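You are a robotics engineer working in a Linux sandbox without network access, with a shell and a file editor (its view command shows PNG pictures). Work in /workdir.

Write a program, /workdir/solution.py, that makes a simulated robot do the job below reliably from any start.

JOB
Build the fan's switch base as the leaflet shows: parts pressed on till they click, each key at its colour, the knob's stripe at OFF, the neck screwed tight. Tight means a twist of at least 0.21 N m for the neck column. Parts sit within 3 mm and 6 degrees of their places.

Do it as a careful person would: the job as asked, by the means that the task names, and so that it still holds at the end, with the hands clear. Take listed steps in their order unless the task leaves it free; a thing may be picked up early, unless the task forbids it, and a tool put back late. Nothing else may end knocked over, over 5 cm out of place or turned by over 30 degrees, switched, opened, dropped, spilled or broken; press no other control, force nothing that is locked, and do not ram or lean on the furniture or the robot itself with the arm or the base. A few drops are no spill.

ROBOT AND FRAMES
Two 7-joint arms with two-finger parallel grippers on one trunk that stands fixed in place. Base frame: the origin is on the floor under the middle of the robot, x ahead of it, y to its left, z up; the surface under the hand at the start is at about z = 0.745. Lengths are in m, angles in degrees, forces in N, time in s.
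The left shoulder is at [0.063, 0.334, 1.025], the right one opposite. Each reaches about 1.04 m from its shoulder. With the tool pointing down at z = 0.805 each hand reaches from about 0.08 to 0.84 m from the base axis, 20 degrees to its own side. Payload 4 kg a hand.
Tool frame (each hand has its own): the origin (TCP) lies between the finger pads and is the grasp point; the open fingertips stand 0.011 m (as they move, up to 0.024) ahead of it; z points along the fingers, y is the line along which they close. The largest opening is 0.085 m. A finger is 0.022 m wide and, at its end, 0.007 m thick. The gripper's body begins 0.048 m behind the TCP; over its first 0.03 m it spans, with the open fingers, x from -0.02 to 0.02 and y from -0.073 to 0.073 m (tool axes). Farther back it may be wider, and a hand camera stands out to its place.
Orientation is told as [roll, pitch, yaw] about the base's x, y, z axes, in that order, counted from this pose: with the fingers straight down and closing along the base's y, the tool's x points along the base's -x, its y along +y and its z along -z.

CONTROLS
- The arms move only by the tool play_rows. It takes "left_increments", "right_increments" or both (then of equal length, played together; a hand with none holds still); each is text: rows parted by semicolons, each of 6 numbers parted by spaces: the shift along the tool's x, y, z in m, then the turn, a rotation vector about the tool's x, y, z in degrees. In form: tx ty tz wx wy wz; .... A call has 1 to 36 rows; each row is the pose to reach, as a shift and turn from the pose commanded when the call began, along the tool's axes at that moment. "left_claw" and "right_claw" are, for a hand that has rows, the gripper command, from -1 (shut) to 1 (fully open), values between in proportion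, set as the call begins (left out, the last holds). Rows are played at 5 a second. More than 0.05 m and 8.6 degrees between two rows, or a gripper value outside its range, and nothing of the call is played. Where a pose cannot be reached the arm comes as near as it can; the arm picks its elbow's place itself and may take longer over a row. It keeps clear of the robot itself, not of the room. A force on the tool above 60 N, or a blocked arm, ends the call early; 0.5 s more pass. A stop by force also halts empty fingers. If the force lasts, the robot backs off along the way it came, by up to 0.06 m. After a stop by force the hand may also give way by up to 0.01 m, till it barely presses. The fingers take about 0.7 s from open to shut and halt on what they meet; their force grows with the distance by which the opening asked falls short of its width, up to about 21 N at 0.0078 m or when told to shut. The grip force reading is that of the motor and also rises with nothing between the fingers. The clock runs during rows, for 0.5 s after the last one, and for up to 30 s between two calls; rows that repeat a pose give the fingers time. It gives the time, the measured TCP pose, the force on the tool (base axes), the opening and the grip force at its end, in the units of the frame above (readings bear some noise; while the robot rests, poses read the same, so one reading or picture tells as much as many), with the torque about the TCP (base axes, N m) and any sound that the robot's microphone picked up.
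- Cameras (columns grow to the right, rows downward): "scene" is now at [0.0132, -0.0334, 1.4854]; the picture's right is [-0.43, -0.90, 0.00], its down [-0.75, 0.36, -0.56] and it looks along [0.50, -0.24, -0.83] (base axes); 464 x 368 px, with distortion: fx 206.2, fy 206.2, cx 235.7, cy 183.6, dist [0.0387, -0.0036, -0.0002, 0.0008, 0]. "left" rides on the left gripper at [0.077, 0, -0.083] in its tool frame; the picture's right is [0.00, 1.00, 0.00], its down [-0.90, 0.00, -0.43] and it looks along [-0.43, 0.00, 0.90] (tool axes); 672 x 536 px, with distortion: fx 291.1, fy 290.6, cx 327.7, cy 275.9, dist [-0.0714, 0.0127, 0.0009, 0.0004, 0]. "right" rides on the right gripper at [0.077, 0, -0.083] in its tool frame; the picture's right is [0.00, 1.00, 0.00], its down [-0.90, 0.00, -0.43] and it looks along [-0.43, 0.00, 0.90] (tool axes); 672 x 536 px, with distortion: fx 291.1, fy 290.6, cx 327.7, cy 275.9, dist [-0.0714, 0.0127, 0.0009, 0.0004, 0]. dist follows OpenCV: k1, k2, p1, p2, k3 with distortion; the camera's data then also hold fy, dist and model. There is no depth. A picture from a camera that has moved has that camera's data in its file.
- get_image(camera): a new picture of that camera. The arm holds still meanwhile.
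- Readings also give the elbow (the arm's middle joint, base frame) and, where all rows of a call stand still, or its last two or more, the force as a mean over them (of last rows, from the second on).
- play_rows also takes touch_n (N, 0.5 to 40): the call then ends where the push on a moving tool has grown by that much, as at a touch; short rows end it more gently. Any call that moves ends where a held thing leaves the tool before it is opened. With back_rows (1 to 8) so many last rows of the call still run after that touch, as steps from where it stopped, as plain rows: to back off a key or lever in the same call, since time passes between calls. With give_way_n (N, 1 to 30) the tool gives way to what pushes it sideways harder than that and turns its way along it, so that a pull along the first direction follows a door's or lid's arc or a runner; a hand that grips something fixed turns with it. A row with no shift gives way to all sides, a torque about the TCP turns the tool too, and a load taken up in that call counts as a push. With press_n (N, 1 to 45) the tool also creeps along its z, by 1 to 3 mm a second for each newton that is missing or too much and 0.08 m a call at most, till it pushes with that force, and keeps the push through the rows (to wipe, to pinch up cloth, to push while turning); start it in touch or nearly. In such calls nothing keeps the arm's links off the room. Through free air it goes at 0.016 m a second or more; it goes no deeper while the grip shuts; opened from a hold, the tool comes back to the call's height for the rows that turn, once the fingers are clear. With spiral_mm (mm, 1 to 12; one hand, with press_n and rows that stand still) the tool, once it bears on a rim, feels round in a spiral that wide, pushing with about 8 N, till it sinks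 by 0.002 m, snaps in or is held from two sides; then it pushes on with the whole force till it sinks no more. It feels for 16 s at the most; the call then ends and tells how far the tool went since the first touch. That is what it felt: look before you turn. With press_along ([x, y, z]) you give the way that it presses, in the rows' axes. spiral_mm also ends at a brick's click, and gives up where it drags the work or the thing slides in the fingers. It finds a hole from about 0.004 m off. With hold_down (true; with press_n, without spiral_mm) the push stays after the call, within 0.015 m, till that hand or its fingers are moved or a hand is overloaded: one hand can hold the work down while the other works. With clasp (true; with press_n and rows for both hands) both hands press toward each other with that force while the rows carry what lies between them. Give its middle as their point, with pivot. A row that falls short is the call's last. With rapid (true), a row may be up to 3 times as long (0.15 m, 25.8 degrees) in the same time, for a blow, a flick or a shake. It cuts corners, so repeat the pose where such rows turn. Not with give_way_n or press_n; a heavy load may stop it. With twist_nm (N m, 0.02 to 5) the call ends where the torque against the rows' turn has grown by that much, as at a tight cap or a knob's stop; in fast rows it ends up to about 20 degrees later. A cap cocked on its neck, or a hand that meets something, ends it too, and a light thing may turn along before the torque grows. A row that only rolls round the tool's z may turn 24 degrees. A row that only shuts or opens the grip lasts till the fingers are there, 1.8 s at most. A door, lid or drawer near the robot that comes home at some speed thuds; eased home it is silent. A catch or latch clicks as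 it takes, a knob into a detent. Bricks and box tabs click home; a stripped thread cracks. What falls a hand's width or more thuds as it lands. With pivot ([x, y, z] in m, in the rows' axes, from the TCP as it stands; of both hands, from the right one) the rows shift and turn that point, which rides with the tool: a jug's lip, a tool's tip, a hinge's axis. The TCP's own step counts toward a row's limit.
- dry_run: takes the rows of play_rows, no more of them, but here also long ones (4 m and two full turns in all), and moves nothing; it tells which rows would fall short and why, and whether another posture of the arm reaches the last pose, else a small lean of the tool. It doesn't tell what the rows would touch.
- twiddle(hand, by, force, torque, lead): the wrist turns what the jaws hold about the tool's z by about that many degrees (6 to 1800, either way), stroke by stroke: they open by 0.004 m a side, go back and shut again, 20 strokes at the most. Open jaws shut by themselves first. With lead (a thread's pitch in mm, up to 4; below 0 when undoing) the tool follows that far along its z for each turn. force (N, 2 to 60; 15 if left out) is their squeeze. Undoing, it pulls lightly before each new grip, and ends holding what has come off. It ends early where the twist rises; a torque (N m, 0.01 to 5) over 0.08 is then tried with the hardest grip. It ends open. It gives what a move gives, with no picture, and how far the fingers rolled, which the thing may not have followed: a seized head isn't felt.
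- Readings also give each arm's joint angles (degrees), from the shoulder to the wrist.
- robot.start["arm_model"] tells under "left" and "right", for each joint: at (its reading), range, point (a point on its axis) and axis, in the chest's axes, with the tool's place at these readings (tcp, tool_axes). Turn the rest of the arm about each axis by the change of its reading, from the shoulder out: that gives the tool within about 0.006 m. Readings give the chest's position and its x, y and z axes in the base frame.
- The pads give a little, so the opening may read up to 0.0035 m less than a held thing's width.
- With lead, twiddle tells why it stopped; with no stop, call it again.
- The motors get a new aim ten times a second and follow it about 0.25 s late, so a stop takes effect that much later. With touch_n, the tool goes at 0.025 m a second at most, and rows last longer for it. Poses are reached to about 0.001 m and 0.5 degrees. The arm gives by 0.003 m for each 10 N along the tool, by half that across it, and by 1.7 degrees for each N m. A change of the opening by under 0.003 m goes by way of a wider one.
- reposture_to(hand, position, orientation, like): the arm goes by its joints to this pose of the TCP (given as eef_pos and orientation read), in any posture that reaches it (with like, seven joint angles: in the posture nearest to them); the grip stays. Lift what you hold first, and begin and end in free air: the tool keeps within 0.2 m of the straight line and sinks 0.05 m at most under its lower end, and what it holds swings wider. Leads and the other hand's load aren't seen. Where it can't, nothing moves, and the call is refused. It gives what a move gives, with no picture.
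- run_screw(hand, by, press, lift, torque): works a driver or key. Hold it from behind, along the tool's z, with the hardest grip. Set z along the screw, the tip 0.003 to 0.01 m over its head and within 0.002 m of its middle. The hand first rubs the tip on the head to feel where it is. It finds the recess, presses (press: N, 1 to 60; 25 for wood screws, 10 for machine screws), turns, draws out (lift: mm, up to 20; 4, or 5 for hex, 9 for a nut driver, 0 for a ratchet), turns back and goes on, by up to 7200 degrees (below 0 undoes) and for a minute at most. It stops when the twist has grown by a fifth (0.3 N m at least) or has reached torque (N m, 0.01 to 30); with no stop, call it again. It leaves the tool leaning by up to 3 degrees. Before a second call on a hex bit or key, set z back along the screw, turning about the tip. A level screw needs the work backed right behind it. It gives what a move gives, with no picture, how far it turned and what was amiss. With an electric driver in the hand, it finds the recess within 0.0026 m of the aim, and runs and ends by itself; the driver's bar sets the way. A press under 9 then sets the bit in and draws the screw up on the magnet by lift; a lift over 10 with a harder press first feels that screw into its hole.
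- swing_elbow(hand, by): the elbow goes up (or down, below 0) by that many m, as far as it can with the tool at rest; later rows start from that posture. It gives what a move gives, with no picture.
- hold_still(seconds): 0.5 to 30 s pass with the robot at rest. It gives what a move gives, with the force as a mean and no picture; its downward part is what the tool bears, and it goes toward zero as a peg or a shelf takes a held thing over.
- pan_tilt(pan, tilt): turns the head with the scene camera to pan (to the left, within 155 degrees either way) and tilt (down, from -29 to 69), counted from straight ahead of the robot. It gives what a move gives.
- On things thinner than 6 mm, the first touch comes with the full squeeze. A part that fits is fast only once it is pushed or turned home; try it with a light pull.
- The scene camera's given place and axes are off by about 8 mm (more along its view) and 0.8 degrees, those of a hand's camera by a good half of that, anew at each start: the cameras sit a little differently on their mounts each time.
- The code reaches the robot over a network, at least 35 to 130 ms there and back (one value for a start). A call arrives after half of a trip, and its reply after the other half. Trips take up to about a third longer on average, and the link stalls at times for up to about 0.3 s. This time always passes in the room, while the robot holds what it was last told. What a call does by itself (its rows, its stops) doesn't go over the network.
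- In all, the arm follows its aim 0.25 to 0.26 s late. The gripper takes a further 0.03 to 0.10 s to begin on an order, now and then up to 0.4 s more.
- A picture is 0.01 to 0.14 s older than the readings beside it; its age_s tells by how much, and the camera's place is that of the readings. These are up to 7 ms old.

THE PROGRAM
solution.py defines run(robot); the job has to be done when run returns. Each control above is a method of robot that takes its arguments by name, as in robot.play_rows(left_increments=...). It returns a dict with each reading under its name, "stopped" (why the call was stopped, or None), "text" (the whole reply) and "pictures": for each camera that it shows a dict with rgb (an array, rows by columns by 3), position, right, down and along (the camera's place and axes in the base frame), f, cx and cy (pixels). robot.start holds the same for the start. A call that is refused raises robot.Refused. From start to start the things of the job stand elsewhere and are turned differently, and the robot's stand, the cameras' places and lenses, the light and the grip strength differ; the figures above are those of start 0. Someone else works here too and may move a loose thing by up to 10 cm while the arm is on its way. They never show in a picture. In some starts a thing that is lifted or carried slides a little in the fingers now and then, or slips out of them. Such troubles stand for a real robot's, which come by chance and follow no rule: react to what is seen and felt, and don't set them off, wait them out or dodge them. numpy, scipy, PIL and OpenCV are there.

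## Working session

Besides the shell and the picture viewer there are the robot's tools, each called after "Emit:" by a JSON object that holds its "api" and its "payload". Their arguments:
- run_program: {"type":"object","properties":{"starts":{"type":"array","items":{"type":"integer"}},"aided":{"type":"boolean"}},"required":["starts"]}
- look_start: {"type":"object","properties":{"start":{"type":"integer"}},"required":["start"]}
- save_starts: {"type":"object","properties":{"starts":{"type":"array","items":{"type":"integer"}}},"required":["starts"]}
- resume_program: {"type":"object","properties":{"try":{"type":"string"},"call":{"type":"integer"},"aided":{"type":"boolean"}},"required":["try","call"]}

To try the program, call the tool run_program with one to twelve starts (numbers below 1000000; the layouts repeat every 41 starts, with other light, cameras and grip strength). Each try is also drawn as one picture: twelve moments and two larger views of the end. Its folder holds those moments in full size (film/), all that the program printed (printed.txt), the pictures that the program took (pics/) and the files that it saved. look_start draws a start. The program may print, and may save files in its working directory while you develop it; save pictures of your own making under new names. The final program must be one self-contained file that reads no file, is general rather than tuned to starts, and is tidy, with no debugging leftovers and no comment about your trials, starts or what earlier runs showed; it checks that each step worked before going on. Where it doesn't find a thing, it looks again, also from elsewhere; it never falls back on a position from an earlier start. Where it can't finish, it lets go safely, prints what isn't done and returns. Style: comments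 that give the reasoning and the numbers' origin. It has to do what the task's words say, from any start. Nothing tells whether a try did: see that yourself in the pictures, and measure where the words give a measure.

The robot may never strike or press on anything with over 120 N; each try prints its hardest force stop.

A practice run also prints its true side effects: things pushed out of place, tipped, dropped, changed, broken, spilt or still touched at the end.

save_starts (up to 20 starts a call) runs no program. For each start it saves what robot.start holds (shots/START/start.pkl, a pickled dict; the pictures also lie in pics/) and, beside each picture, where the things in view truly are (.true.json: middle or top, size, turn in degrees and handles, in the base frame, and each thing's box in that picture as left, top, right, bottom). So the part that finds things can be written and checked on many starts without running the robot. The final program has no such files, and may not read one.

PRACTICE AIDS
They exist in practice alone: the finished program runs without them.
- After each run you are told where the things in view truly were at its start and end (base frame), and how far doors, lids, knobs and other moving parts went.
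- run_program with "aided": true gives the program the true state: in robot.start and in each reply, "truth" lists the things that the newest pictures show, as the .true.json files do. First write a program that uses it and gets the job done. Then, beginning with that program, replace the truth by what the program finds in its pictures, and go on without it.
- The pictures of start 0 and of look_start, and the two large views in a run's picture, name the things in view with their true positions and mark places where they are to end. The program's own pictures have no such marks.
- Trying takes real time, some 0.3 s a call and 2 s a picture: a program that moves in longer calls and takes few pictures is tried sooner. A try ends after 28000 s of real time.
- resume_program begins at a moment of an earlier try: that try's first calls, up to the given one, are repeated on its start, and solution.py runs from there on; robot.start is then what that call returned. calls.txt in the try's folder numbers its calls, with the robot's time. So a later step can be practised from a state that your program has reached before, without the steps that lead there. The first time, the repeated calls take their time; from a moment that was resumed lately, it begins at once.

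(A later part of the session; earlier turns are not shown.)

```bash
cd /workdir; cat src/60_plan.py src/45_parts.py
```

```text
# ----------------------------------------------------------------------------------------------
# Planning: room for the hand, routes, viewpoints and grasps
# ----------------------------------------------------------------------------------------------
SOFT = 0.015            # cloth gives way, so the hand may come this much closer to it than to hard things


@functools.lru_cache(maxsize=None)
def gripper_planes(opening_mm, links=True):
    solids = [solid for group in gripper(opening_mm)[::1 if links else 2] for solid in group]
    corners = np.vstack([solid.corners * [1, side, 1] for solid in solids for side in (1, -1)])
    return np.vstack([s.normals for s in solids]).T.astype(np.float32), np.concatenate([s.offsets for s in solids]), corners


def hand_distance(T, opening, points, links=True):
    """How far the hand at T keeps from the nearest of these points; 0.03 m stands for any more."""
    q = apply(inv(T), points)
    q[:, 1] = np.abs(q[:, 1])
    q = q[(q[:, 2] < 0.055) & (q[:, 1] < 0.11) & (np.abs(q[:, 0] - 0.02) < 0.11)].astype(np.float32)
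    normals, offsets, _ = gripper_planes(round(opening / MM), links)
    return (q @ normals - offsets).reshape(len(q), len(offsets) // 6, 6).max(2).min(initial=0.03)


class Room:
    """The obstacles of a scene, but for the things `left_out`, as points."""

    def __init__(self, scene, *left_out):
        self.scene = scene
        points = np.vstack([apply(thing.T, thing.shape.cloud) for thing in scene.others(*left_out)] + [np.zeros((0, 3))])
        points = points[np.argsort(-points[:, 2])]          # the hand comes from above: keep the top of each 2.5 mm column
        self.points = points[np.unique(np.round(points[:, :2] / 0.0025) @ [1, 4096], return_index=True)[1]]

    def beside(self, T, opening):
        """The hand's distance from the things on the bench."""
        return min(hand_distance(T, opening, self.points), hand_distance(T, opening, self.scene.cloth) + SOFT)

    def above(self, points):
        return (points[:, 2] - self.scene.floor(points[:, :2], 3 * MM)).min()

    def under(self, T, opening):
        """The hand's height above the bench and the board."""
        return self.above(apply(T, gripper_planes(round(opening / MM))[2]))

    def around(self, shape, T):
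        """A carried part's distance from the things on the bench."""
        q = apply(inv(T), np.vstack([self.points, self.scene.cloth - SOFT * EZ]))
        return shape.distance(q[np.linalg.norm(q - shape.middle, axis=1) < shape.radius + 0.03]).min(initial=0.03)

    def free(self, T, opening, load=None, held_at=None):
        room = min(self.beside(T, opening), self.under(T, opening))
        if load:
            room = min(room, self.around(load.shape, T @ held_at), self.above(apply(T @ held_at, load.shape.rough)))
        return room


def route(hand, room, goal, opening):
    """Rows from the hand's aim to the goal: the straight way, lifted where it has to be to keep 22 mm
    from everything. A carried part stays low like this, and cannot fall far."""
    start, way = hand.aim, hand.way(hand.aim, goal)
    if way is None:
        raise Trouble("the arm has no way to there")
    way = [start] + way

    def free(T):
        return room.free(T, opening, hand.load, hand.held_at)

    def raised(T, z):
        return hand.drawn_in(shifted(T, EZ * (z - T[2, 3])))

    ends, heights = [(T, free(T)) for T in (start, goal)], []
    for T in way:
        wanted = min([0.022] + [max(own, 0) + 0.25 * gap(T, end) - 0.002 for end, own in ends])
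        heights.append(next((z for z in T[2, 3] + np.arange(0, 0.35, 0.01) if free(raised(T, z)) >= wanted or T is start), None))
    if None in heights:
        raise Trouble("the way is blocked")
    needs = np.where(np.array(heights) > [T[2, 3] for T in way], heights, 0)
    needs = np.maximum(needs, np.maximum(np.r_[needs[1:], 0], np.r_[0, needs[:-1]]))       # rise a row early, sink a row late
    needs = np.minimum(np.maximum.accumulate(needs), np.maximum.accumulate(needs[::-1])[::-1])
    corners = [start] + [raised(T, max(z, T[2, 3])) for T, z in zip(way, needs)] + [goal]
    rows = []
    for A, B in zip(corners, corners[1:]):      # the arm rounds corners off, the less the slower it goes
        rows += between(A, B, 0.045 if np.linalg.norm((B - A)[:2, 3]) > 0.01 else 0.02) if gap(A, B) > 0.1 * MM else []
    return rows[:-1] + [halfway(([start] + rows)[-2], goal), goal] if rows else [goal]


def viewpoint(hand, scene, place, size, sight, left_out=()):
    """A tool pose from which the camera sees what is within `size` of a place from near by, as far as
    may be along `sight`."""
    room, near = Room(scene, hand.load), max(0.17, 2.1 * size)
    around = np.vstack([at_height(place[:2] + circle(0.4 * min(size, 0.05), n=6), place[2]), place])
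    options = []
    for fingers in [-EZ] + [leaning(toward, lean) for toward in range(0, 360, 30) for lean in (15, 30, 45)]:
        for yaw in range(0, 360, 30):
            R = tool_axes(yaw, fingers)
            cost = angle(R @ CAMERA_AIM, sight) / 15 + np.arccos(np.clip((np.sum(R * hand.aim[:3, :3]) - 1) / 2, -1, 1))
            options += [(cost + 5 * (far - 1), viewing(place, near * far, R)) for far in (1, 1.25, 1.6, 2.1)]
    best, least = None, np.inf
    for cost, T in sorted(options, key=lambda option: option[0]):
        if cost < least and hand.reaches(T, 3) and room.free(T, hand.width if hand.load else OPEN, hand.load, hand.held_at) > 0.022:
            eye = apply(T, CAMERA_AT)
            hidden = [other.shape.blocks(apply(inv(other.T), around), apply(inv(other.T), eye)) for other in scene.others(*left_out)]
            cost += 3 * max(np.any(hidden + [np.zeros(len(around), bool)], 0).sum() - 1, 0)
            if cost < least and hand.way(hand.aim, T):
                best, least = T, cost
    if best is None:
        raise Trouble("no place to look from")
    return best


class Grasp:
    """A way to take a part: the tool's pose in the part's frame, and where the part is then to go.
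    That is its seat (in the foot's frame), or else a `rest` on the bench for a better grasp."""

    def __init__(self, grip, tool, cost, seat=None, rest=UPRIGHT, skew=0):
        self.grip, self.tool, self.cost, self.seat, self.rest, self.skew = grip, tool, cost, seat, rest, skew
        self.opening = OPEN

    def at(self, T):
        return T @ self.tool

    def way_up(self, T):
        """The direction nearest to straight up in which the open fingers can leave the part."""
        closing = self.at(T)[:3, 1]
        return unit(EZ - closing[2] * closing)


PAD_SHIFTS = grid((-8, -10), (8.1, 15), 1.0).reshape(-1, 2) * MM        # along the tool's x and z, from a face's centre


def pad_places(scene, part, grip, axes, R, rest=None):
    """Where the pads can lie on a grip's faces with the tool's axes R (in the part's frame), as
    (cost, tool pose). The fingertips stay off the bench. Put down in a `rest`, the part should
    meet the bench before they do, or at least be let go from no more than 5 mm above it."""
    face = grip.face @ axes.T @ R
    covered = (np.abs(face[:, 0] - PAD_SHIFTS[:, :1]) < 0.011) & (np.abs(PAD_SHIFTS[:, 1:] - face[:, 2] - 0.016) < 0.016)
    hold = np.minimum(covered.mean(1) / grip.ample, 0.85)
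    lever = np.abs(covered @ grip.face[:, 1]) / np.maximum(covered.sum(1), 1)
    cost = 6 * (0.85 - hold) + 200 * lever + 60 * np.abs(PAD_SHIFTS[:, 0]) + 5 * PAD_SHIFTS[:, 1]
    tips = grip.centre + PAD_SHIFTS @ R[:, ::2].T
    corners = tips[:, None] + rectangle(-0.011, 0.011, -grip.width / 2 - 0.014, grip.width / 2 + 0.014) @ R[:, :2].T
    lying = apply(part.T, corners)
    good = (hold > 0.25) & ((lying[..., 2] - scene.floor(lying[..., :2], 3 * MM)).min(1) > 1.7 * MM)
    good &= corners[..., 2].min(1) >= max(grip.lowest, part.lowest if rest is None else -1) - 1e-6
    if rest is not None:
        beneath = (part.shape.corners @ rest[2]).min() - (corners @ rest[2]).min(1)
        good, cost = good & (beneath < 5 * MM), cost + 600 * np.maximum(beneath + 1.5 * MM, 0)
    places = []
    while good.any() and len(places) < 4:       # the best, and three that are shallower
        i = np.flatnonzero(good)[cost[good].argmin()]
        places.append((cost[i], pose(tips[i] - fingertip(grip.width) * R[:, 2], R)))
        good &= PAD_SHIFTS[:, 1] < PAD_SHIFTS[i, 1] - 1.5 * MM
    return places


def grasps(hand, scene, part, foot, skews):
    """All grasps that the arm reaches, with a cost that does not yet know of obstacles. Only with the
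    fingers straight down the part can it go to its seat. A part that has fallen over, or is so far
    off that the hand must lean, is first put down near by. A `skew` turns the fingers off its faces."""
    up, present = part.T[2, :3], part.resting(part.T)
    for (grip, axes), lean, skew in itertools.product(part.holds(), [-64, -52, -8, 8, 52, 64, *range(-180, 180, 15)], skews):
        closing, fingers = turn(up, skew) @ axes[:, 0], turn(up, skew) @ turn(axes[:, 0], lean) @ -EZ
        slant = angle(fingers, -up)
        for side in (1, -1) if slant < 65 else ():
            R = np.c_[np.cross(side * closing, fingers), side * closing, fingers]
            rough = part.T @ pose(grip.centre - 0.02 * fingers, R)
            if not hand.reaches(shifted(rough, 0.01 * unit(-hand.to_wrist(rough))), 0):
                continue
            bend, roll = hand.wrist_angles(rough)
            cost = slant / 60 + abs(skew) / 8 + max(20 - bend, 0) / 5 + abs(roll - hand.wrist_angles(hand.aim)[1]) / 400
            if part.shape is PANEL:         # closed across the hub's offset, the panel would swing down in the fingers
                cost += 6 * closing[0] ** 2
            if lean == skew == 0:
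                for (extra, tool), seat in itertools.product(pad_places(scene, part, grip, axes, R), part.seats()):
                    if hand.reaches(part.T @ tool) and hand.reaches(shifted(foot @ seat @ tool, EZ * (part.catch + 0.008))):
                        yield Grasp(grip, tool, cost + extra + abs(hand.wrist_angles(foot @ seat @ tool)[1] - roll) / 400, seat=seat)
            better = turn(closing, -90 * np.sign(lean)) if present is OVERTURNED else UPRIGHT       # a quarter turn at a time
            for rest, delay in {0: (better, 5), int(present is not better): (present, 5 if present is better else 14)}.values():
                if angle(rest @ fingers, -EZ) < 65 and (rest is present or not skew):
                    for extra, tool in pad_places(scene, part, grip, axes, R, rest):
                        hand_low = (apply(tool, gripper_planes(round(grip.width / MM))[2]) @ rest[2]).min()
                        if hand.reaches(part.T @ tool) and hand_low > (part.shape.corners @ rest[2]).min() - 5 * MM:
                            yield Grasp(grip, tool, cost + extra + delay + angle(rest @ fingers, -EZ) / 60, rest=rest, skew=skew)


def crowding(room, ample):
    """What it costs to have this little room; below a fifth of `ample` it is out of the question."""
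    return 8 * max(1 - room / ample, 0) ** 2 if room > 0.2 * ample else np.inf


def room_to_take(room, part, grasp, opening):
    T, up = grasp.at(part.T), grasp.way_up(part.T)
    own = hand_distance(grasp.tool, opening, part.shape.cloud, links=False)
    if own < 0.5 * MM or room.under(T, opening) < 1.2 * MM:
        return -1.0
    return min(room.beside(shifted(T, up * h), opening) for h in (0, 0.015))


def choose_grasp(hand, scene, part, foot):
    """The grasp with the best hold and the most room, at the part and at its seat. Narrower fingers
    need less room, but a better aim. Skewed grasps are weighed only if the square ones are poor, and
    one that may brush a neighbour (the hand's model is a little too big) only if there is no other."""
    room, best, lowest = Room(scene, part), None, np.inf
    square = (0,), {16: 0, 10: 0.4, 6: 1.5, 4: 3}
    skewed = (-30, -22, -15, -8, -4, 4, 8, 15, 22, 30), {45: 0, 35: 0.2, 25: 0.4, 16: 1}
    for (skews, spares), slack, poor in ((square, 0, 0), (skewed, 0, 11), (square, 0.004, 99), (skewed, 0.004, 99)):
        for grasp in sorted(grasps(hand, scene, part, foot, skews), key=lambda grasp: grasp.cost) if lowest > poor else ():
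            cost = grasp.cost
            if cost < lowest and grasp.seat is not None:
                cost += crowding(room.beside(foot @ grasp.seat @ grasp.tool, grasp.grip.width + 0.004) + 0.001, 0.003)
            for spare, extra in spares.items():
                opening = min(grasp.grip.width + spare * MM, OPEN)
                if cost + extra < lowest:
                    total = cost + extra + crowding(room_to_take(room, part, grasp, opening) + slack, 0.006)
                    if total < lowest and hand.way(hand.aim, grasp.at(part.T)):
                        best, lowest, grasp.opening = grasp, total, opening
    if best is None:
        raise Trouble(f"no way to take the {part.name}")
    return best


def choose_rest(hand, scene, part, rest):
    """The tool's pose for putting the held part down on a free, flat spot where the hand reaches it
    without leaning. A lying part is laid so that the hand can come at it aslant from its top end."""
    room, start, opening = Room(scene, part), hand.aim, hand.width + 0.012
    spots = scene.bench[np.abs(np.linalg.norm(scene.bench - hand.shoulder[:2], axis=1) - 0.53) < 0.14 - part.shape.radius / 3]
    flat = np.abs(scene.off_board(spots)[0]) - np.linalg.norm((part.shape.rough - part.shape.middle)[:, :2], axis=1).max()
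    space = cKDTree(np.vstack([room.points[:, :2], scene.cloth[:, :2], scene.beyond])).query(spots)[0] - part.shape.radius
    edge = np.where(scene.off_board(spots)[0] > 0, 0.04, 0.015) - flat       # beside the board the fingers need room from it
    cost = 40 * np.maximum(0.06 - space, 0) + 40 * np.maximum(edge, 0) + 3 * np.linalg.norm(spots - start[:2, 3], axis=1)
    good = (flat > 0.012 - part.shape.radius / 4) & (space > 0.02 - part.shape.radius / 5)
    turns = Rotation.from_rotvec(np.radians(np.arange(0, 360, 15))[:, None] * EZ).as_matrix() @ rest

    def can_be_stood_up(T):
        toward = heading(-T[:3, 2])
        tools = [pose(apply(T, part.shape.middle) - 0.012 * leaning(toward, lean), tool_axes(toward + roll, leaning(toward, lean)))
                 for lean, roll in ((30, 0), (60, 180))]
        return all(hand.reaches(tool, 2) and room.beside(tool, OPEN) > 0.008 and room.under(tool, OPEN) > -0.006 for tool in tools)

    spots = (spot for spot in spots[good][np.argsort(cost[good])] if hand.reaches(pose(np.r_[spot, TABLE + 0.05], tool_axes(180)), 4))
    for spot in itertools.islice(spots, 200):
        poses = scene.settle(part, turns, np.tile(spot, (len(turns), 1)))
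        for T in sorted(poses, key=lambda T: gap(T @ inv(hand.held_at), start)):
            tool, side = T @ inv(hand.held_at), scene.off_board(apply(T, part.shape.rough)[:, :2])[0]
            beneath = max(scene.floor(spot) - apply(tool, gripper_planes(round(opening / MM))[2])[:, 2].min(), 0)
            tool = shifted(tool, EZ * beneath)
            if (min(side.max(), -side.min()) < -0.005 and hand.reaches(tool, 2) and (rest is UPRIGHT or can_be_stood_up(T))
                    and room.under(tool, opening) > -0.1 * MM and room.beside(tool, opening) > 0.008
                    and room.around(part.shape, T) > 0.015 and hand.way(start, tool)):
                return tool
    raise Trouble(f"no room to put the {part.name} down")


# ----------------------------------------------------------------------------------------------
# The parts: where they go, and by which faces they can be held
# ----------------------------------------------------------------------------------------------
class Grip:
    """Two opposite upright faces (mm), `width` apart along the heading `across` and `length` long,
    from z0 up to z1. `ledge` says that they stand on something that the fingertips must stay above."""

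    def __init__(self, across, width, length, z0, z1, at=(0, 0), ledge=False):
        self.across, self.width = across, width * MM
        self.centre = np.r_[at, (z0 + z1) / 2] * MM
        self.face = np.array([(0, y * length, z * (z1 - z0)) for y, z in grid((-0.45, -0.45), (0.5, 0.5), 0.1).reshape(-1, 2)]) * MM
        self.ample = min(22 / length, 1) * min(22 / (z1 - z0), 1)       # the share of the face that a pad can cover
        self.lowest = (z0 + 1.2) * MM if ledge else -1.0


class Part(Thing):
    """`seat` is its place in the foot (mm). `catch` is how far above that it first meets something if
    it comes down beside its place, `lowest` how near to its underside the fingertips may come
    there, and `button` where shut fingers can press it home (None if it has no click)."""

    def __init__(self, name, shape, rests, period, grips, seat, catch, lowest, button):
        super().__init__(name, shape, rests, period)
        self.grips, self.seat, self.catch, self.lowest = grips, np.array(seat) * MM, catch * MM, lowest * MM
        self.button = None if button is None else np.array(button) * MM

    def holds(self):
        """(grip, closing direction) for all ways to close on it; a round grip (across None) has many."""
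        level = heading(np.cross(self.T[2, :3], EZ))
        return [(grip, turn(EZ, across)) for grip in self.grips
                for across in (level + np.arange(0, 180, 15) if grip.across is None else [grip.across])]

    def seats(self):
        """Its poses in the foot's frame that all count as right."""
        return [pose(self.seat, turn(EZ, yaw)) for yaw in range(0, 360, self.period or 30)]

    def right_way_round(self, T, views):
        """A pose that fits its outline, with what the outline cannot tell put right."""
        return self.likest(T, self.T)


class Key(Part):
    """A key's two ends have much the same outline, but the socket shows as a dark spot in one of them."""

    def right_way_round(self, T, views):
        votes = 0.1 * T[:3, 2] @ self.T[:3, 2]          # if neither end shows, it lies as was thought
        for view, (z, out) in itertools.product(views, ((0.0, -1), (self.shape.hi[2], 1))):
            facing = out * T[:3, 2] @ unit(view.pose[:3, 3] - apply(T, z * EZ))
            spot, ring = (view.project(apply(T, at_height(xy * MM, z))) for xy in (grid((-4.5, -3), (5, 4), 1.5).reshape(-1, 2), circle(8.5)))
            if facing > 0.4 and view.shows(ring).all():
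                light = view.rgb.sum(2) + 30.0
                socket = np.percentile(look_up(light, spot), 20) < 0.9 * np.percentile(look_up(light, ring), 25)
                votes += facing * (-out if socket else out)
        return self.likest(T if votes > 0 else T @ turned(np.eye(4), OVERTURNED, self.shape.middle), self.T)


def make_parts():
    """The parts in the leaflet's order. The keys' places are read from the panel later."""
    upright, lying = [UPRIGHT], ON_SIDES[:1]
    inside = [
        Part("weight", WEIGHT, upright + ON_SIDES[2:3], 180, [Grip(0, 36, 70, 0, 22), Grip(90, 70, 36, 0, 22)], (-46, 26, 10), 19, 5, None),
        Part("capacitor", CAPACITOR, upright + lying, 180, [Grip(0, 36, 13, 0, 19), Grip(90, 13, 36, 0, 19)], (0, -2, 10), 6, 7.5, (0, 0, 18.7)),
        Part("switch block", BLOCK, upright + ON_SIDES[:2], 360, [Grip(90, 20, 60, 0, 18), Grip(0, 43, 9, 18, 34, (0, -3), True)],
             (0, -42, 10), 6, 7.5, (14.5, -3, 41)),
        Part("timer", TIMER, upright + ON_SIDES, 360, [Grip(0, 48, 40, 0, 21), Grip(90, 40, 48, 0, 21)], (52, 20, 10), 6, 7.5, (4, 0, 40.5)),
        Part("panel", PANEL, upright, 360, [Grip(None, 38, 8, 8.8, 21, (0, 40), True)], (0, 0, 30), 26, 10, None),
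        Part("neck", NECK, upright + lying, 0, [Grip(None, 30, 8, 24, 52)], (0, 40, 51), 11, 28, None)]
    keys = [Key(f"{colour} key", shape, upright + lying + ON_SIDES[2:3], 180, [Grip(90, 28, 23, 0, 13), Grip(0, 23, 28, 0, 13)],
                (0, -45, 44), 7, 2, (0, 0, 14)) for colour, shape in KEYS.items()]
    outside = [Part("knob", KNOB, upright, 360, [Grip(None, 32, 8, 0, 16)], (56, 20, 41), 9.5, 3, (0, 0, 16.5)),
               Part("lens", LENS, upright + lying, 0, [Grip(None, 16, 6, 0, 11)], (-52, 20, 39), 6, 2, (0, 0, 15))]
    return inside, keys, outside
```

```bash
cd /workdir; cat src/70_job.py
```

```text
# ----------------------------------------------------------------------------------------------
# Keeping track of the bench
# ----------------------------------------------------------------------------------------------
class Lookout:
    """Moves the working hand about and keeps the scene up to date from its pictures."""

    def __init__(self, hand, parts):
        self.hand = hand
        self.foot, self.leaflet = Thing("foot", FOOT), Thing("leaflet", LEAFLET)
        self.loose = sorted(parts, key=lambda part: -np.prod(part.shape.hi - part.shape.lo))     # a big thing, once found, explains look-alikes on it
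        self.scene = Scene(self.foot, [self.leaflet] + self.loose)

    def go(self, goal, opening=None):
        hand = self.hand
        rows = route(hand, Room(self.scene, hand.load), goal, max(hand.width, opening or 0))
        hand.set_elbow_for(rows)
        hand.move(rows, opening)

    def picture_from(self, T):
        self.go(T, None if self.hand.load else OPEN)
        return self.hand.picture()

    def look(self, place, size, side=0, left_out=()):
        """A picture of a place, a little aslant; `side` is how far round from the robot's side."""
        sight = leaning(heading(place - self.hand.shoulder) + side, 30 if side else 15)
        return self.picture_from(viewpoint(self.hand, self.scene, place, size, sight, left_out))

    def survey(self, offset=0):
        """Six overlapping pictures of the whole bench, from above the leaflet's height."""
        views = []
        for radius, distance, lean, bearings in ((0.46, 0.38, 0, (-28, 8, 44)), (0.8, 0.4, 24, (34, 6, -22))):
            for bearing in np.add(bearings, offset):
                place = np.r_[self.hand.shoulder[:2], TABLE] + turn(EZ, bearing) @ EX * radius
                views.append(self.picture_from(viewing(place, distance, tool_axes(180 + bearing, leaning(bearing, lean)))))
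        return views

    def get_bearings(self):
        """Find everything. The foot's many edges, seen from four sides, also tell how the camera
        sits on the hand, which takes the error of later fits from about 6 mm down to 0.5."""
        hand, scene, foot = self.hand, self.scene, self.foot
        for offset in (0, 9, -9):
            hand.mount_error = np.eye(4)
            views = self.survey(offset)
            places = at_height(grid((0.4, -0.7), (0.9, 0.05), 0.005), TABLE).reshape(-1, 3)        # mostly bare wood
            hand.wood = np.median(np.vstack([look_up(v.rgb, v.project(places))[v.shows(v.project(places))] for v in views]), 0)
            T = scene.search(Thing("foot", FOOT_HULL, period=180), views)[0]
            if T is None:
                continue
            T = pose(np.r_[T[:2, 3], TABLE + BOARD_THICKNESS], turn(EZ, heading(T[:3, 0])))
            for yaw, lean, distance in ((95, 22, 0.25), (170, -18, 0.25), (265, 22, 0.25), (225, -10, 0.22)):
                views.append(self.picture_from(viewing(T[:3, 3] + 0.02 * EZ, distance, tool_axes(yaw, leaning(yaw, lean)))))
            T = fit(FOOT_HULL, T, views, (16, 12, 8, 5, 3, 3), (20, 20, 0, 0, 0, 10), tint="teal", calibrate=hand)[0]
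            T = max((fit(FOOT, T @ pose(R=turn(EZ, yaw)), views[6:], (2,), (1, 1, 0, 0, 0, 1)) for yaw in (0, 180)), key=lambda f: f[1])[0]
            T, share = fit(FOOT, T, views, (2, 2, 1.5, 1.5, 1.5, 1.5), (10, 10, 0, 0, 0, 5), calibrate=hand)
            if share > 0.45:
                break
        else:
            raise Trouble("the foot is not to be found")
        foot.T, hand.rack = T, RACK + T[:3, 3] * [1, 1, 0]
        scene.board = fit(BOARD, shifted(T, -BOARD_THICKNESS * EZ), views, (4, 3, 2), (10, 10, 0, 0, 0, 3))[0]
        self.leaflet.T = scene.find_leaflet(foot, views)
        self.search_missing(views)
        scene.map_bench(views)

    def search_missing(self, views):
        for part in self.loose:
            if part.T is None:
                T, merit = self.scene.search(part, views)
                part.T = T if merit > FOUND - 0.1 else None         # a close look has the last word

    def spot(self, part, views):
        """Find a part anew in these close pictures, the last being the newest. Says whether it lies as
        was thought; its pose becomes None if it is not there at all."""
        scene, before = self.scene, part.T
        T, merit = scene.search(part, views, part.middle, 0.012)
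        if T is not None and score(scene.evidence(part, views[-1:]), T[None])[0] < UNSURE + 0.1:
            merit = 0
        if merit < SURE and (wider := scene.search(part, views[-1:], part.middle, 0.13))[1] > merit + 0.05:
            (T, merit), views = wider, views[-1:]
        part.T = part.right_way_round(scene.measure(part, T, views), views) if merit > FOUND else None
        return part.T is not None and part.apart(before) < 0.004

    def check_others(self, view, busy):
        """Someone may have moved a part: drop those that this picture shows to be gone, and seek them in it."""
        for part in self.loose:
            if part is not busy and part.T is not None and score(self.scene.evidence(part, [view]), part.T[None])[0] < 0.15:
                T, merit = self.scene.search(part, [view], part.middle, 0.13)
                part.T = T if merit > FOUND else None

    def find(self, part):
        """Look at a part from near by, seeking it ever farther if it is not where it was. Gives the picture."""
        last = None if part.T is None else part.T.copy()
        for side, size, offset in ((0, 0, None), (0, 0.13, None), (90, 0.1, None), (-90, 0.1, None), (0, 0, 0), (0, 0, 12), (0, 0, -12)):
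            if offset is not None:
                self.search_missing(self.survey(offset))
            elif size and last is not None:
                part.T = last
                self.spot(part, [self.look(part.middle, size, side, [part])])
            for _ in range(2):
                if part.T is not None:
                    aimed_at, view = part.middle, self.look(part.middle, part.shape.radius, side, [part])
                    self.check_others(view, part)
                    self.spot(part, [view])
                    if part.T is not None and np.linalg.norm(part.middle - aimed_at) < 0.04:
                        return view
            part.T = None
        raise Trouble("it is not to be found")

    def fit_foot(self, views, shape=None, left_out=None):
        """The foot stands loose and shifts as parts go in. Its edges run only 3 mm apart, so the fit is
        begun from several places. Gives the share of its edges that were found."""
        foot, shape = self.foot, shape or self.foot.shape
        hiding = self.scene.hiding(foot, foot.T, self.hand.load, left_out)
        starts = [shifted(foot.T, np.r_[xy, 0]) for xy in np.vstack([[0, 0], circle(3 * MM, n=6)])]
        T = max((fit(shape, T, views, (3, 2), (3, 3, 0, 0, 0, 2), hiding) for T in starts), key=lambda f: f[1])[0]
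        T, share = fit(shape, T, views, (2, 1.5, 1.5), (3, 3, 0, 0, 0, 2), hiding)
        if share > 0.35:
            foot.T = T
        return share

    def track_foot(self, view):
        """Says whether the foot is in this picture about where it was. If not, it is sought from higher up."""
        if self.fit_foot([view]) > 0.35:
            return True
        foot, known = self.foot, self.foot.T
        self.hand.slide(0.07 * EZ)
        for side in (0, 90, -90):
            views = [self.look(foot.middle, 0.15, side, [foot])]
            if self.fit_foot(views) > 0.35:
                return False
            T = self.scene.search(foot, views, foot.middle, 0.13)[0]
            if T is not None:
                foot.T = pose(np.r_[T[:2, 3], self.scene.floor(T[:2, 3])], turn(EZ, heading(T[:3, 0])))
                if self.fit_foot(views) > 0.35:
                    return False
                foot.T = known
        raise Trouble("the foot is not to be found")

    def add_to_foot(self, part, seat):
        self.foot.shape = self.foot.shape.joined(part.shape, seat)
        if part.shape is PANEL:
            self.foot.tint, self.scene.deck = "white", seat[2, 3] + 8.8 * MM
        self.loose.remove(part)
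        self.scene.things.remove(part)


# ----------------------------------------------------------------------------------------------
# The job
# ----------------------------------------------------------------------------------------------
CLICK_FORCES = (12, 16)     # N. Parts click at 8 to 12 N, and slide in the fingers from about 19
TIGHT = (0.28, 0.28, 0.28, 0.25, 0.23)      # N m: a third above the 0.21 asked, about what the pads can pass on
PITCH = 1.25                # mm, of the neck's thread


class Job:
    """The right hand reaches everything, so it does all the work and the left keeps out of its way."""

    def __init__(self, robot):
        readings = dict(robot.start)
        self.hand, self.idle = Hand(robot, "right", readings), Hand(robot, "left", readings)
        self.inside, self.keys, self.outside = make_parts()
        self.to_do = self.inside + self.keys + self.outside
        self.lookout = Lookout(self.hand, self.to_do)
        self.scene, self.foot, self.go = self.lookout.scene, self.lookout.foot, self.lookout.go
        self.landmarks = None

    def build(self):
        for hand in (self.idle, self.hand):         # first up, over anything that may be on the bench
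            if hand.aim[2, 3] < 1.04:
                hand.slide((1.05 - hand.aim[2, 3]) * EZ, 0.04)
        self.idle.move(route(self.idle, Room(self.scene), pose((0.3, 0.42, 1.1), tool_axes(80)), OPEN))
        self.lookout.get_bearings()
        for part in self.inside:
            self.assemble(part)
        self.read_key_places()
        outer = [key for key in self.keys if self.levers(key)]
        for part in outer:
            self.assemble(part)
        self.click_together(outer)
        for part in [key for key in self.keys if key not in outer] + self.outside:
            self.assemble(part)

    def assemble(self, part):
        """Take a part and fit it. Each time it is put down for a better grasp, or lost, is one try."""
        for _ in range(9):
            try:
                grasp = self.take(part)
                if grasp.seat is not None and self.seat(part, grasp):
                    if self.finish(part, grasp.seat):
                        self.to_do.remove(part)
                    self.lookout.add_to_foot(part, grasp.seat)
                    return
                self.put_down(part, grasp.rest)
            except Trouble as trouble:
                print(f"{part.name}: {trouble}")
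                self.back_off()
        raise Trouble(f"the {part.name} could not be fitted")

    # --- taking and putting down ---
    def take(self, part):
        hand, lookout = self.hand, self.lookout
        views = [lookout.find(part)]
        for _ in range(3):          # a last look from just above it, as it may have been moved meanwhile
            grasp = choose_grasp(hand, self.scene, part, self.foot.T)
            up = grasp.way_up(part.T) * self.rise_over(part, grasp.at(part.T), grasp.opening)
            self.go(hand.drawn_in(shifted(grasp.at(part.T), up)), grasp.opening)
            views = views[-2:] + [hand.picture()]
            if lookout.spot(part, views):
                break
            if part.T is None or part.apart(hand.aim @ inv(grasp.tool), up) > 0.02:
                raise Trouble("it is no longer where it was")
        else:
            raise Trouble("it is not clear how it lies")
        T = grasp.at(part.T)
        over = hand.drawn_in(shifted(T, 0.8 * up))
        hand.play(between(hand.aim, over, 0.004) + between(over, T, 0.004), touch_n=4)
        miss = apply(inv(T), hand.pose[:3, 3])
        if np.linalg.norm(miss) > 3.5 * MM:
            raise Trouble("the fingers met something on their way down")
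        hand.set_opening(0)
        if not -0.004 < hand.width - grasp.grip.width < (0.035 if grasp.skew else 0.003):
            hand.set_opening(grasp.opening)
            raise Trouble("the fingers did not close on its faces")
        # The fingers centre it between them; along their faces it stays as far off as they landed.
        hand.load, hand.held_at = part, shifted(inv(grasp.tool), -apply(inv(T), hand.pose[:3, 3]) * [1, 0, 1])
        part.carried = True
        self.note_hold()
        hand.slide(0.025 * EZ, 0.01)
        return grasp

    def rise_over(self, part, T, opening):
        """How far the hand must rise from T for its fingertips to be well above the part."""
        tips = apply(T, np.c_[rectangle(-0.011, 0.011, -opening / 2, opening / 2), np.full(4, fingertip(opening))])
        return max(apply(part.T, part.shape.corners)[:, 2].max() - tips[:, 2].min() + 0.012, 0.03)

    def release(self, part):
        """Open as wide as there is room for, and leave the part the way the fingers came."""
        hand, room = self.hand, Room(self.scene, part)
        opening = next((w for w in np.minimum(hand.width + np.array([0.014, 0.009, 0.006]), OPEN) if room.beside(hand.pose, w) > MM), hand.width + 0.0045)
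        hand.let_go(opening)
        hand.slide(unit(EZ - hand.aim[2, 1] * hand.aim[:3, 1]) * self.rise_over(part, hand.aim, opening), 0.012)

    def put_down(self, part, rest):
        hand = self.hand
        self.go(hand.drawn_in(shifted(choose_rest(hand, self.scene, part, rest), 0.014 * EZ)))
        hand.feel(-0.024 * EZ, 2, 0.002)
        self.release(part)

    def back_off(self):
        """After trouble: get clear, and put down what is still held."""
        hand = self.hand
        try:
            hand.slide(np.clip(TABLE + 0.18 - hand.aim[2, 3], 0.002, 0.04) * EZ, 0.01)
            if hand.load:
                self.put_down(hand.load, UPRIGHT)
        except Trouble:
            if hand.load:           # no better place: set it down on whatever is below
                hand.feel(-0.15 * EZ, 2, 0.004)
                self.release(hand.load)

    # --- fitting ---
    def seat(self, part, grasp):
        """Bring the held part down into its place. False if it is better put down and taken anew."""
        hand = self.hand

        def over_seat(height, aside=0.0):
            return shifted(self.foot.T @ grasp.seat @ inv(hand.held_at), height * EZ + aside * self.foot.T[:3, 1])

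        for _ in range(3):
            # The panel would hide the foot from above its place, so the look is taken from before it.
            T, room = over_seat(part.catch + 0.010, -0.13 * (part.shape is PANEL)), Room(self.scene, part)
            while part.shape is PANEL and room.free(T, hand.width, part, hand.held_at) < 0.01:
                T = shifted(T, 0.01 * EZ)
            self.go(T)
            view = hand.picture()
            if not self.check_hold(view):
                return False
            if self.lookout.track_foot(view):
                if gap(hand.aim, over_seat(part.catch + 0.010)) > 0.008:
                    self.go(over_seat(part.catch + 0.008))
                if self.insert(part, over_seat):
                    return True
                hand.slide((part.catch + 0.010) * EZ, 0.003)
        return False

    def note_hold(self):
        """While the part still lies as it was found, note where its edges show: a point on either side
        of each, in tool axes, and the colour step between the two."""
        hand = self.hand
        view = hand.picture().with_load()
        _, points, rate, offset, strength = match_edges(view, hand.load.shape, hand.pose @ hand.held_at, 2.5)
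        pixel = rate / (rate ** 2).sum(1, keepdims=True)
        pairs = np.array([points + (offset + side)[:, None] * pixel for side in (-0.7, 0.7)])[:, strength > 0.4]
        self.landmarks = apply(inv(hand.pose), pairs), colour_step(view, pairs[:, None])[0], hand.held_at

    def check_hold(self, view):
        """See whether those edges have moved. A part that has slid a little along the fingers is allowed
        for; says False if it has turned in them or slid far. A slide along the line of sight hardly shows,
        so for a key, with its narrow socket, little is too far."""
        hand = self.hand
        pairs, before, hand.held_at = self.landmarks
        ways = np.array(list(itertools.product(range(-3, 4), np.arange(0, 14, 0.5), (0, -2, 2, -4, 4, -7, 7, -10, 10, -15, 15))))
        pad = (fingertip(hand.width) - 0.008) * EZ
        slides = np.array([shifted(turned(np.eye(4), turn(EY, a), pad), [x * MM, 0, z * MM]) for x, z, a in ways])
        kept = np.minimum(colour_step(view, np.array([place_all(hand.pose @ slides, side) for side in pairs])), before) / (before + 3)
        merit = kept.sum(1) * (1 - np.abs(ways) @ [0.015, 0.002, 0.008])         # weight draws a part down, and seldom aside
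        best, still = merit.argmax(), np.abs(ways).sum(1).argmin()
        if merit[best] < merit[still] + 3 + 0.04 * len(before):
            return True
        hand.held_at = slides[best] @ hand.held_at
        return abs(ways[best, 2]) < 3 and np.hypot(*ways[best, :2]) < (2 if hand.load in self.keys else 7)

    def sink(self, part, over_seat):
        """Lower the part by feel. Where it lands on a rim, the hand feels round for the way in; that
        must not be done to a part that is in, as it would drag the foot along."""
        hand = self.hand
        down = 0.0075 if part.shape is NECK else 0.003      # the neck comes to rest on its thread, 4.5 mm up

        def height():
            return hand.pose[2, 3] - over_seat(0)[2, 3]

        start = over_seat(part.catch + 0.005)
        hand.play(between(hand.aim, start, 0.002) + [start], touch_n=2.5)
        for _ in range(3):
            if not hand.feel(-(height() + 0.006) * EZ, 2.5, 0.002) and not hand.clicks:
                return False
            if height() < down or hand.clicks:
                return True
            if height() > part.catch + 0.006:
                return False
            if not hand.play([hand.aim] * 4, press_n=8, spiral_mm=3) and height() > down + 0.0012:
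                return False
            if height() < down + 0.0012 or hand.clicks:
                return True
        return False

    def peck(self, part, over_seat):
        """Lower a key or the knob. Feeling round sideways may spring the part below out of its catches, so
        from a rim it is lifted and set down anew, at the likeliest spot that no landing has ruled out.
        The aim is good to about 1.2 mm, and a chamfer draws the part in from about as far."""
        hand, seat = self.hand, over_seat(0)
        spots = at_height(grid((-4, -4), (4.1, 4.1), 0.25), 0.0) * MM
        chance = np.exp(-(spots ** 2).sum(2) / (2 * (1.2 * MM) ** 2))
        over, rim, deepest = (part.catch + 0.003) * EZ, 0.0, np.inf
        for _ in range(16):
            lifted, start = shifted(hand.aim, max(seat[2, 3] + over[2] - hand.aim[2, 3], 0) * EZ), shifted(seat, over)
            rows = [lifted] + between(lifted, start, 0.002) + between(start, shifted(start, -(over[2] + 0.006) * EZ), 0.001)
            stopped = hand.play(rows, touch_n=3.5)          # with what the late stop adds, still short of the 8 N that click
            landed = (hand.pose - seat)[:3, 3]
            if not stopped or landed[2] > part.catch + 0.006:
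                return False
            if landed[2] < max(0.003, rim - 0.7 * part.catch):
                return True
            rim = max(rim, landed[2])
            if landed[2] < deepest - 0.3 * MM:      # on the chamfer, perhaps: push again from here
                over, deepest = landed, landed[2]
            else:
                ruled_out = max(1.1 * MM - (rim - landed[2]), 0.4 * MM)
                chance *= 1 - 0.97 * np.exp(-(np.abs(spots - landed)[..., :2].max(2) / ruled_out) ** 4)
                over, deepest = spots.reshape(-1, 3)[cv2.GaussianBlur(chance, (0, 0), 2).argmax()] + (rim + 0.002) * EZ, rim
        return False

    def levers(self, part):
        """An outer key, pressed by itself, levers the switch block out of its catches."""
        return part in self.keys and abs(part.seat[0]) > 0.03

    def insert(self, part, over_seat):
        """Lower the held part and push it home. False if it has to be lifted off again: after a pop, only
        a push through a part that is still loose takes the one below back into its catches."""
        hand, hand.clicks = self.hand, 0
        rides = part in self.keys or part.shape is KNOB
        clicks = 1 + (rides and hand.sprung)
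        if not (self.peck if rides else self.sink)(part, over_seat):
            return False
        if part.shape is NECK or self.levers(part):
            return True
        self.push(CLICK_FORCES[:1] if part.button is None else CLICK_FORCES, clicks)
        return part.button is None or not (hand.clicks and hand.sprung)

    def finish(self, part, seat):
        """Let go of the part and see that it is in: by its click, or else in a picture. Says whether it is done with."""
        hand = self.hand
        if part.shape is NECK:
            return self.screw(part)
        self.release(part)
        clicked = hand.clicks and not hand.sprung and not self.levers(part)
        if not clicked or part.shape is KNOB:
            self.inspect(part, seat)
        if not clicked and part.button is not None and not self.levers(part):
            self.press_home(part, seat)
        return not self.levers(part)

    def push(self, forces, clicks):
        """Push down, harder each time, till so many clicks were heard. The arm gives 0.55 mm for each newton."""
        hand = self.hand
        for force in forces:
            more = force - max(hand.reading("force")[2], 0)         # a call that ran out of rows leaves its push on
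            if hand.clicks < clicks and more > 1:
                hand.feel(-(0.005 + 0.00055 * more) * EZ, more, 0.0012)

    def press(self, tips, opening, forces, clicks):
        """Push with the fingertips at this pose in the foot's frame."""
        hand = self.hand
        T = self.foot.T @ shifted(tips, fingertip(opening) * EZ)
        self.go(shifted(T, 0.03 * EZ))
        hand.move(between(hand.aim, shifted(T, 0.028 * EZ), 0.01) * 3, opening)
        hand.move(between(hand.aim, shifted(T, 0.006 * EZ), 0.008))
        hand.feel(-0.012 * EZ, 1.5, 0.001)
        self.push(forces, clicks)
        hand.slide(0.035 * EZ, 0.012)

    def press_home(self, part, seat):
        """Click a part in with the shut fingertips, which can push harder than a grip holds."""
        hand, hand.clicks = self.hand, 0
        for forces in ((16, 20), (20, 26), (26,)):
            self.press(pose(apply(seat, part.button), self.foot.T[:3, :3].T @ hand.aim[:3, :3]), 0.0, forces, 1)
            if hand.clicks and not hand.sprung:
                return
            self.inspect(part, seat)
        raise Trouble("it does not click")

    def click_together(self, keys):
        """The outer keys were only set on. Pressed at once, one under each fingertip, they have no leverage
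        on the block. Should it spring out all the same, the next key takes it home again."""
        hand, hand.clicks = self.hand, 0
        tops = [key.seat + key.button for key in keys]
        clicks = len(keys) + hand.sprung
        for tips, opening in ((np.mean(tops, 0), 0.080), (np.mean(tops, 0), 0.080), (tops[0], 0.0), (tops[1], 0.0)):
            self.press(pose(tips, tool_axes(-90)), opening, (20, 26, 32) if opening else CLICK_FORCES, clicks)
            if hand.clicks >= len(keys):
                self.to_do = [part for part in self.to_do if part not in keys]
                return
            self.lookout.track_foot(hand.picture())

    def screw(self, neck):
        """Turn the neck down its thread, some four turns, and say whether it came tight. One call manages
        about two turns. Should the pads slip before the first torque is reached, a lower one will do."""
        hand, turned_by, tight = self.hand, 0, False
        neck.T, hand.load = hand.pose @ hand.held_at, None
        for torque in TIGHT:
            reply = hand.call("twiddle", hand=hand.name, by=max(1700 - turned_by, 200), force=30, torque=torque, lead=1.2 * PITCH)
            turned_by += reply["fingers rolled"]
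            if "twist" in (reply["stopped"] or ""):
                if tight := turned_by > 900:
                    break
                hand.call("twiddle", hand=hand.name, by=-60, force=30)      # too soon: ease a crossed thread
        hand.aim = hand.pose
        hand.set_opening(0.045)
        hand.slide(self.rise_over(neck, hand.aim, hand.width) * EZ, 0.012)
        return tight

    def inspect(self, part, seat):
        """A picture from where the hand is: the part has to be in its place in the foot."""
        view = self.hand.picture()
        self.lookout.fit_foot([view], self.foot.shape.joined(part.shape, seat), part)
        part.T, edges = self.scene.refine(part, self.foot.T @ seat, [view], (3, 2, 1.5), (2, 2, 0, 0, 0, 3))
        colours = score(self.scene.evidence(part, [view]), part.T[None])[0]         # says nothing where it is of the foot's colour
        if colours < FOUND and (colours < 0.2 or edges < 0.35) or part.apart(self.foot.T @ seat) > 0.003:
            raise Trouble("it is not in its place")

    def read_key_places(self):
        """Each key goes above the patch of its colour on the panel."""
        places = np.array([(x, COLOUR_MARK_Y, 38.8) for x in KEY_PLACES]) * MM
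        spots = places[:, None] + at_height(grid((-8, -2), (9, 3), 2).reshape(-1, 2), 0.0) * MM
        for side in (0, 60, -60):
            view = self.lookout.look(apply(self.foot.T, places.mean(0)), 0.08, side, [self.foot])
            if self.lookout.track_foot(view):
                pixels = view.project(apply(self.foot.T, spots))
                match = np.array([(look_up(view.tint(key.tint), pixels) / 255 * view.shows(pixels)).mean(1) for key in self.keys])
                order = max(itertools.permutations(range(4)), key=lambda order: match[range(4), order].sum())
                if np.sort(match[range(4), order])[1] > 0.5:        # three clear patches settle the fourth
                    for key, i in zip(self.keys, order):
                        key.seat[0] = places[i, 0]
                    return
        raise Trouble("the colours on the panel cannot be read")

    def withdraw(self):
        """Leave the work with the hand empty and well clear of it."""
        if self.hand.load:
            self.back_off()
        self.go(pose(self.hand.shoulder + [0.4, -0.12, 0], tool_axes(170)), OPEN)


def run(robot):
    job = Job(robot)
    for step in (job.build, job.withdraw):
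        try:
            step()
        except Trouble as trouble:
            print(f"Stopped: {trouble}.")
    print("Not fitted: " + ", ".join(part.name for part in job.to_do) + "." if job.to_do else "The switch base is built.")
```

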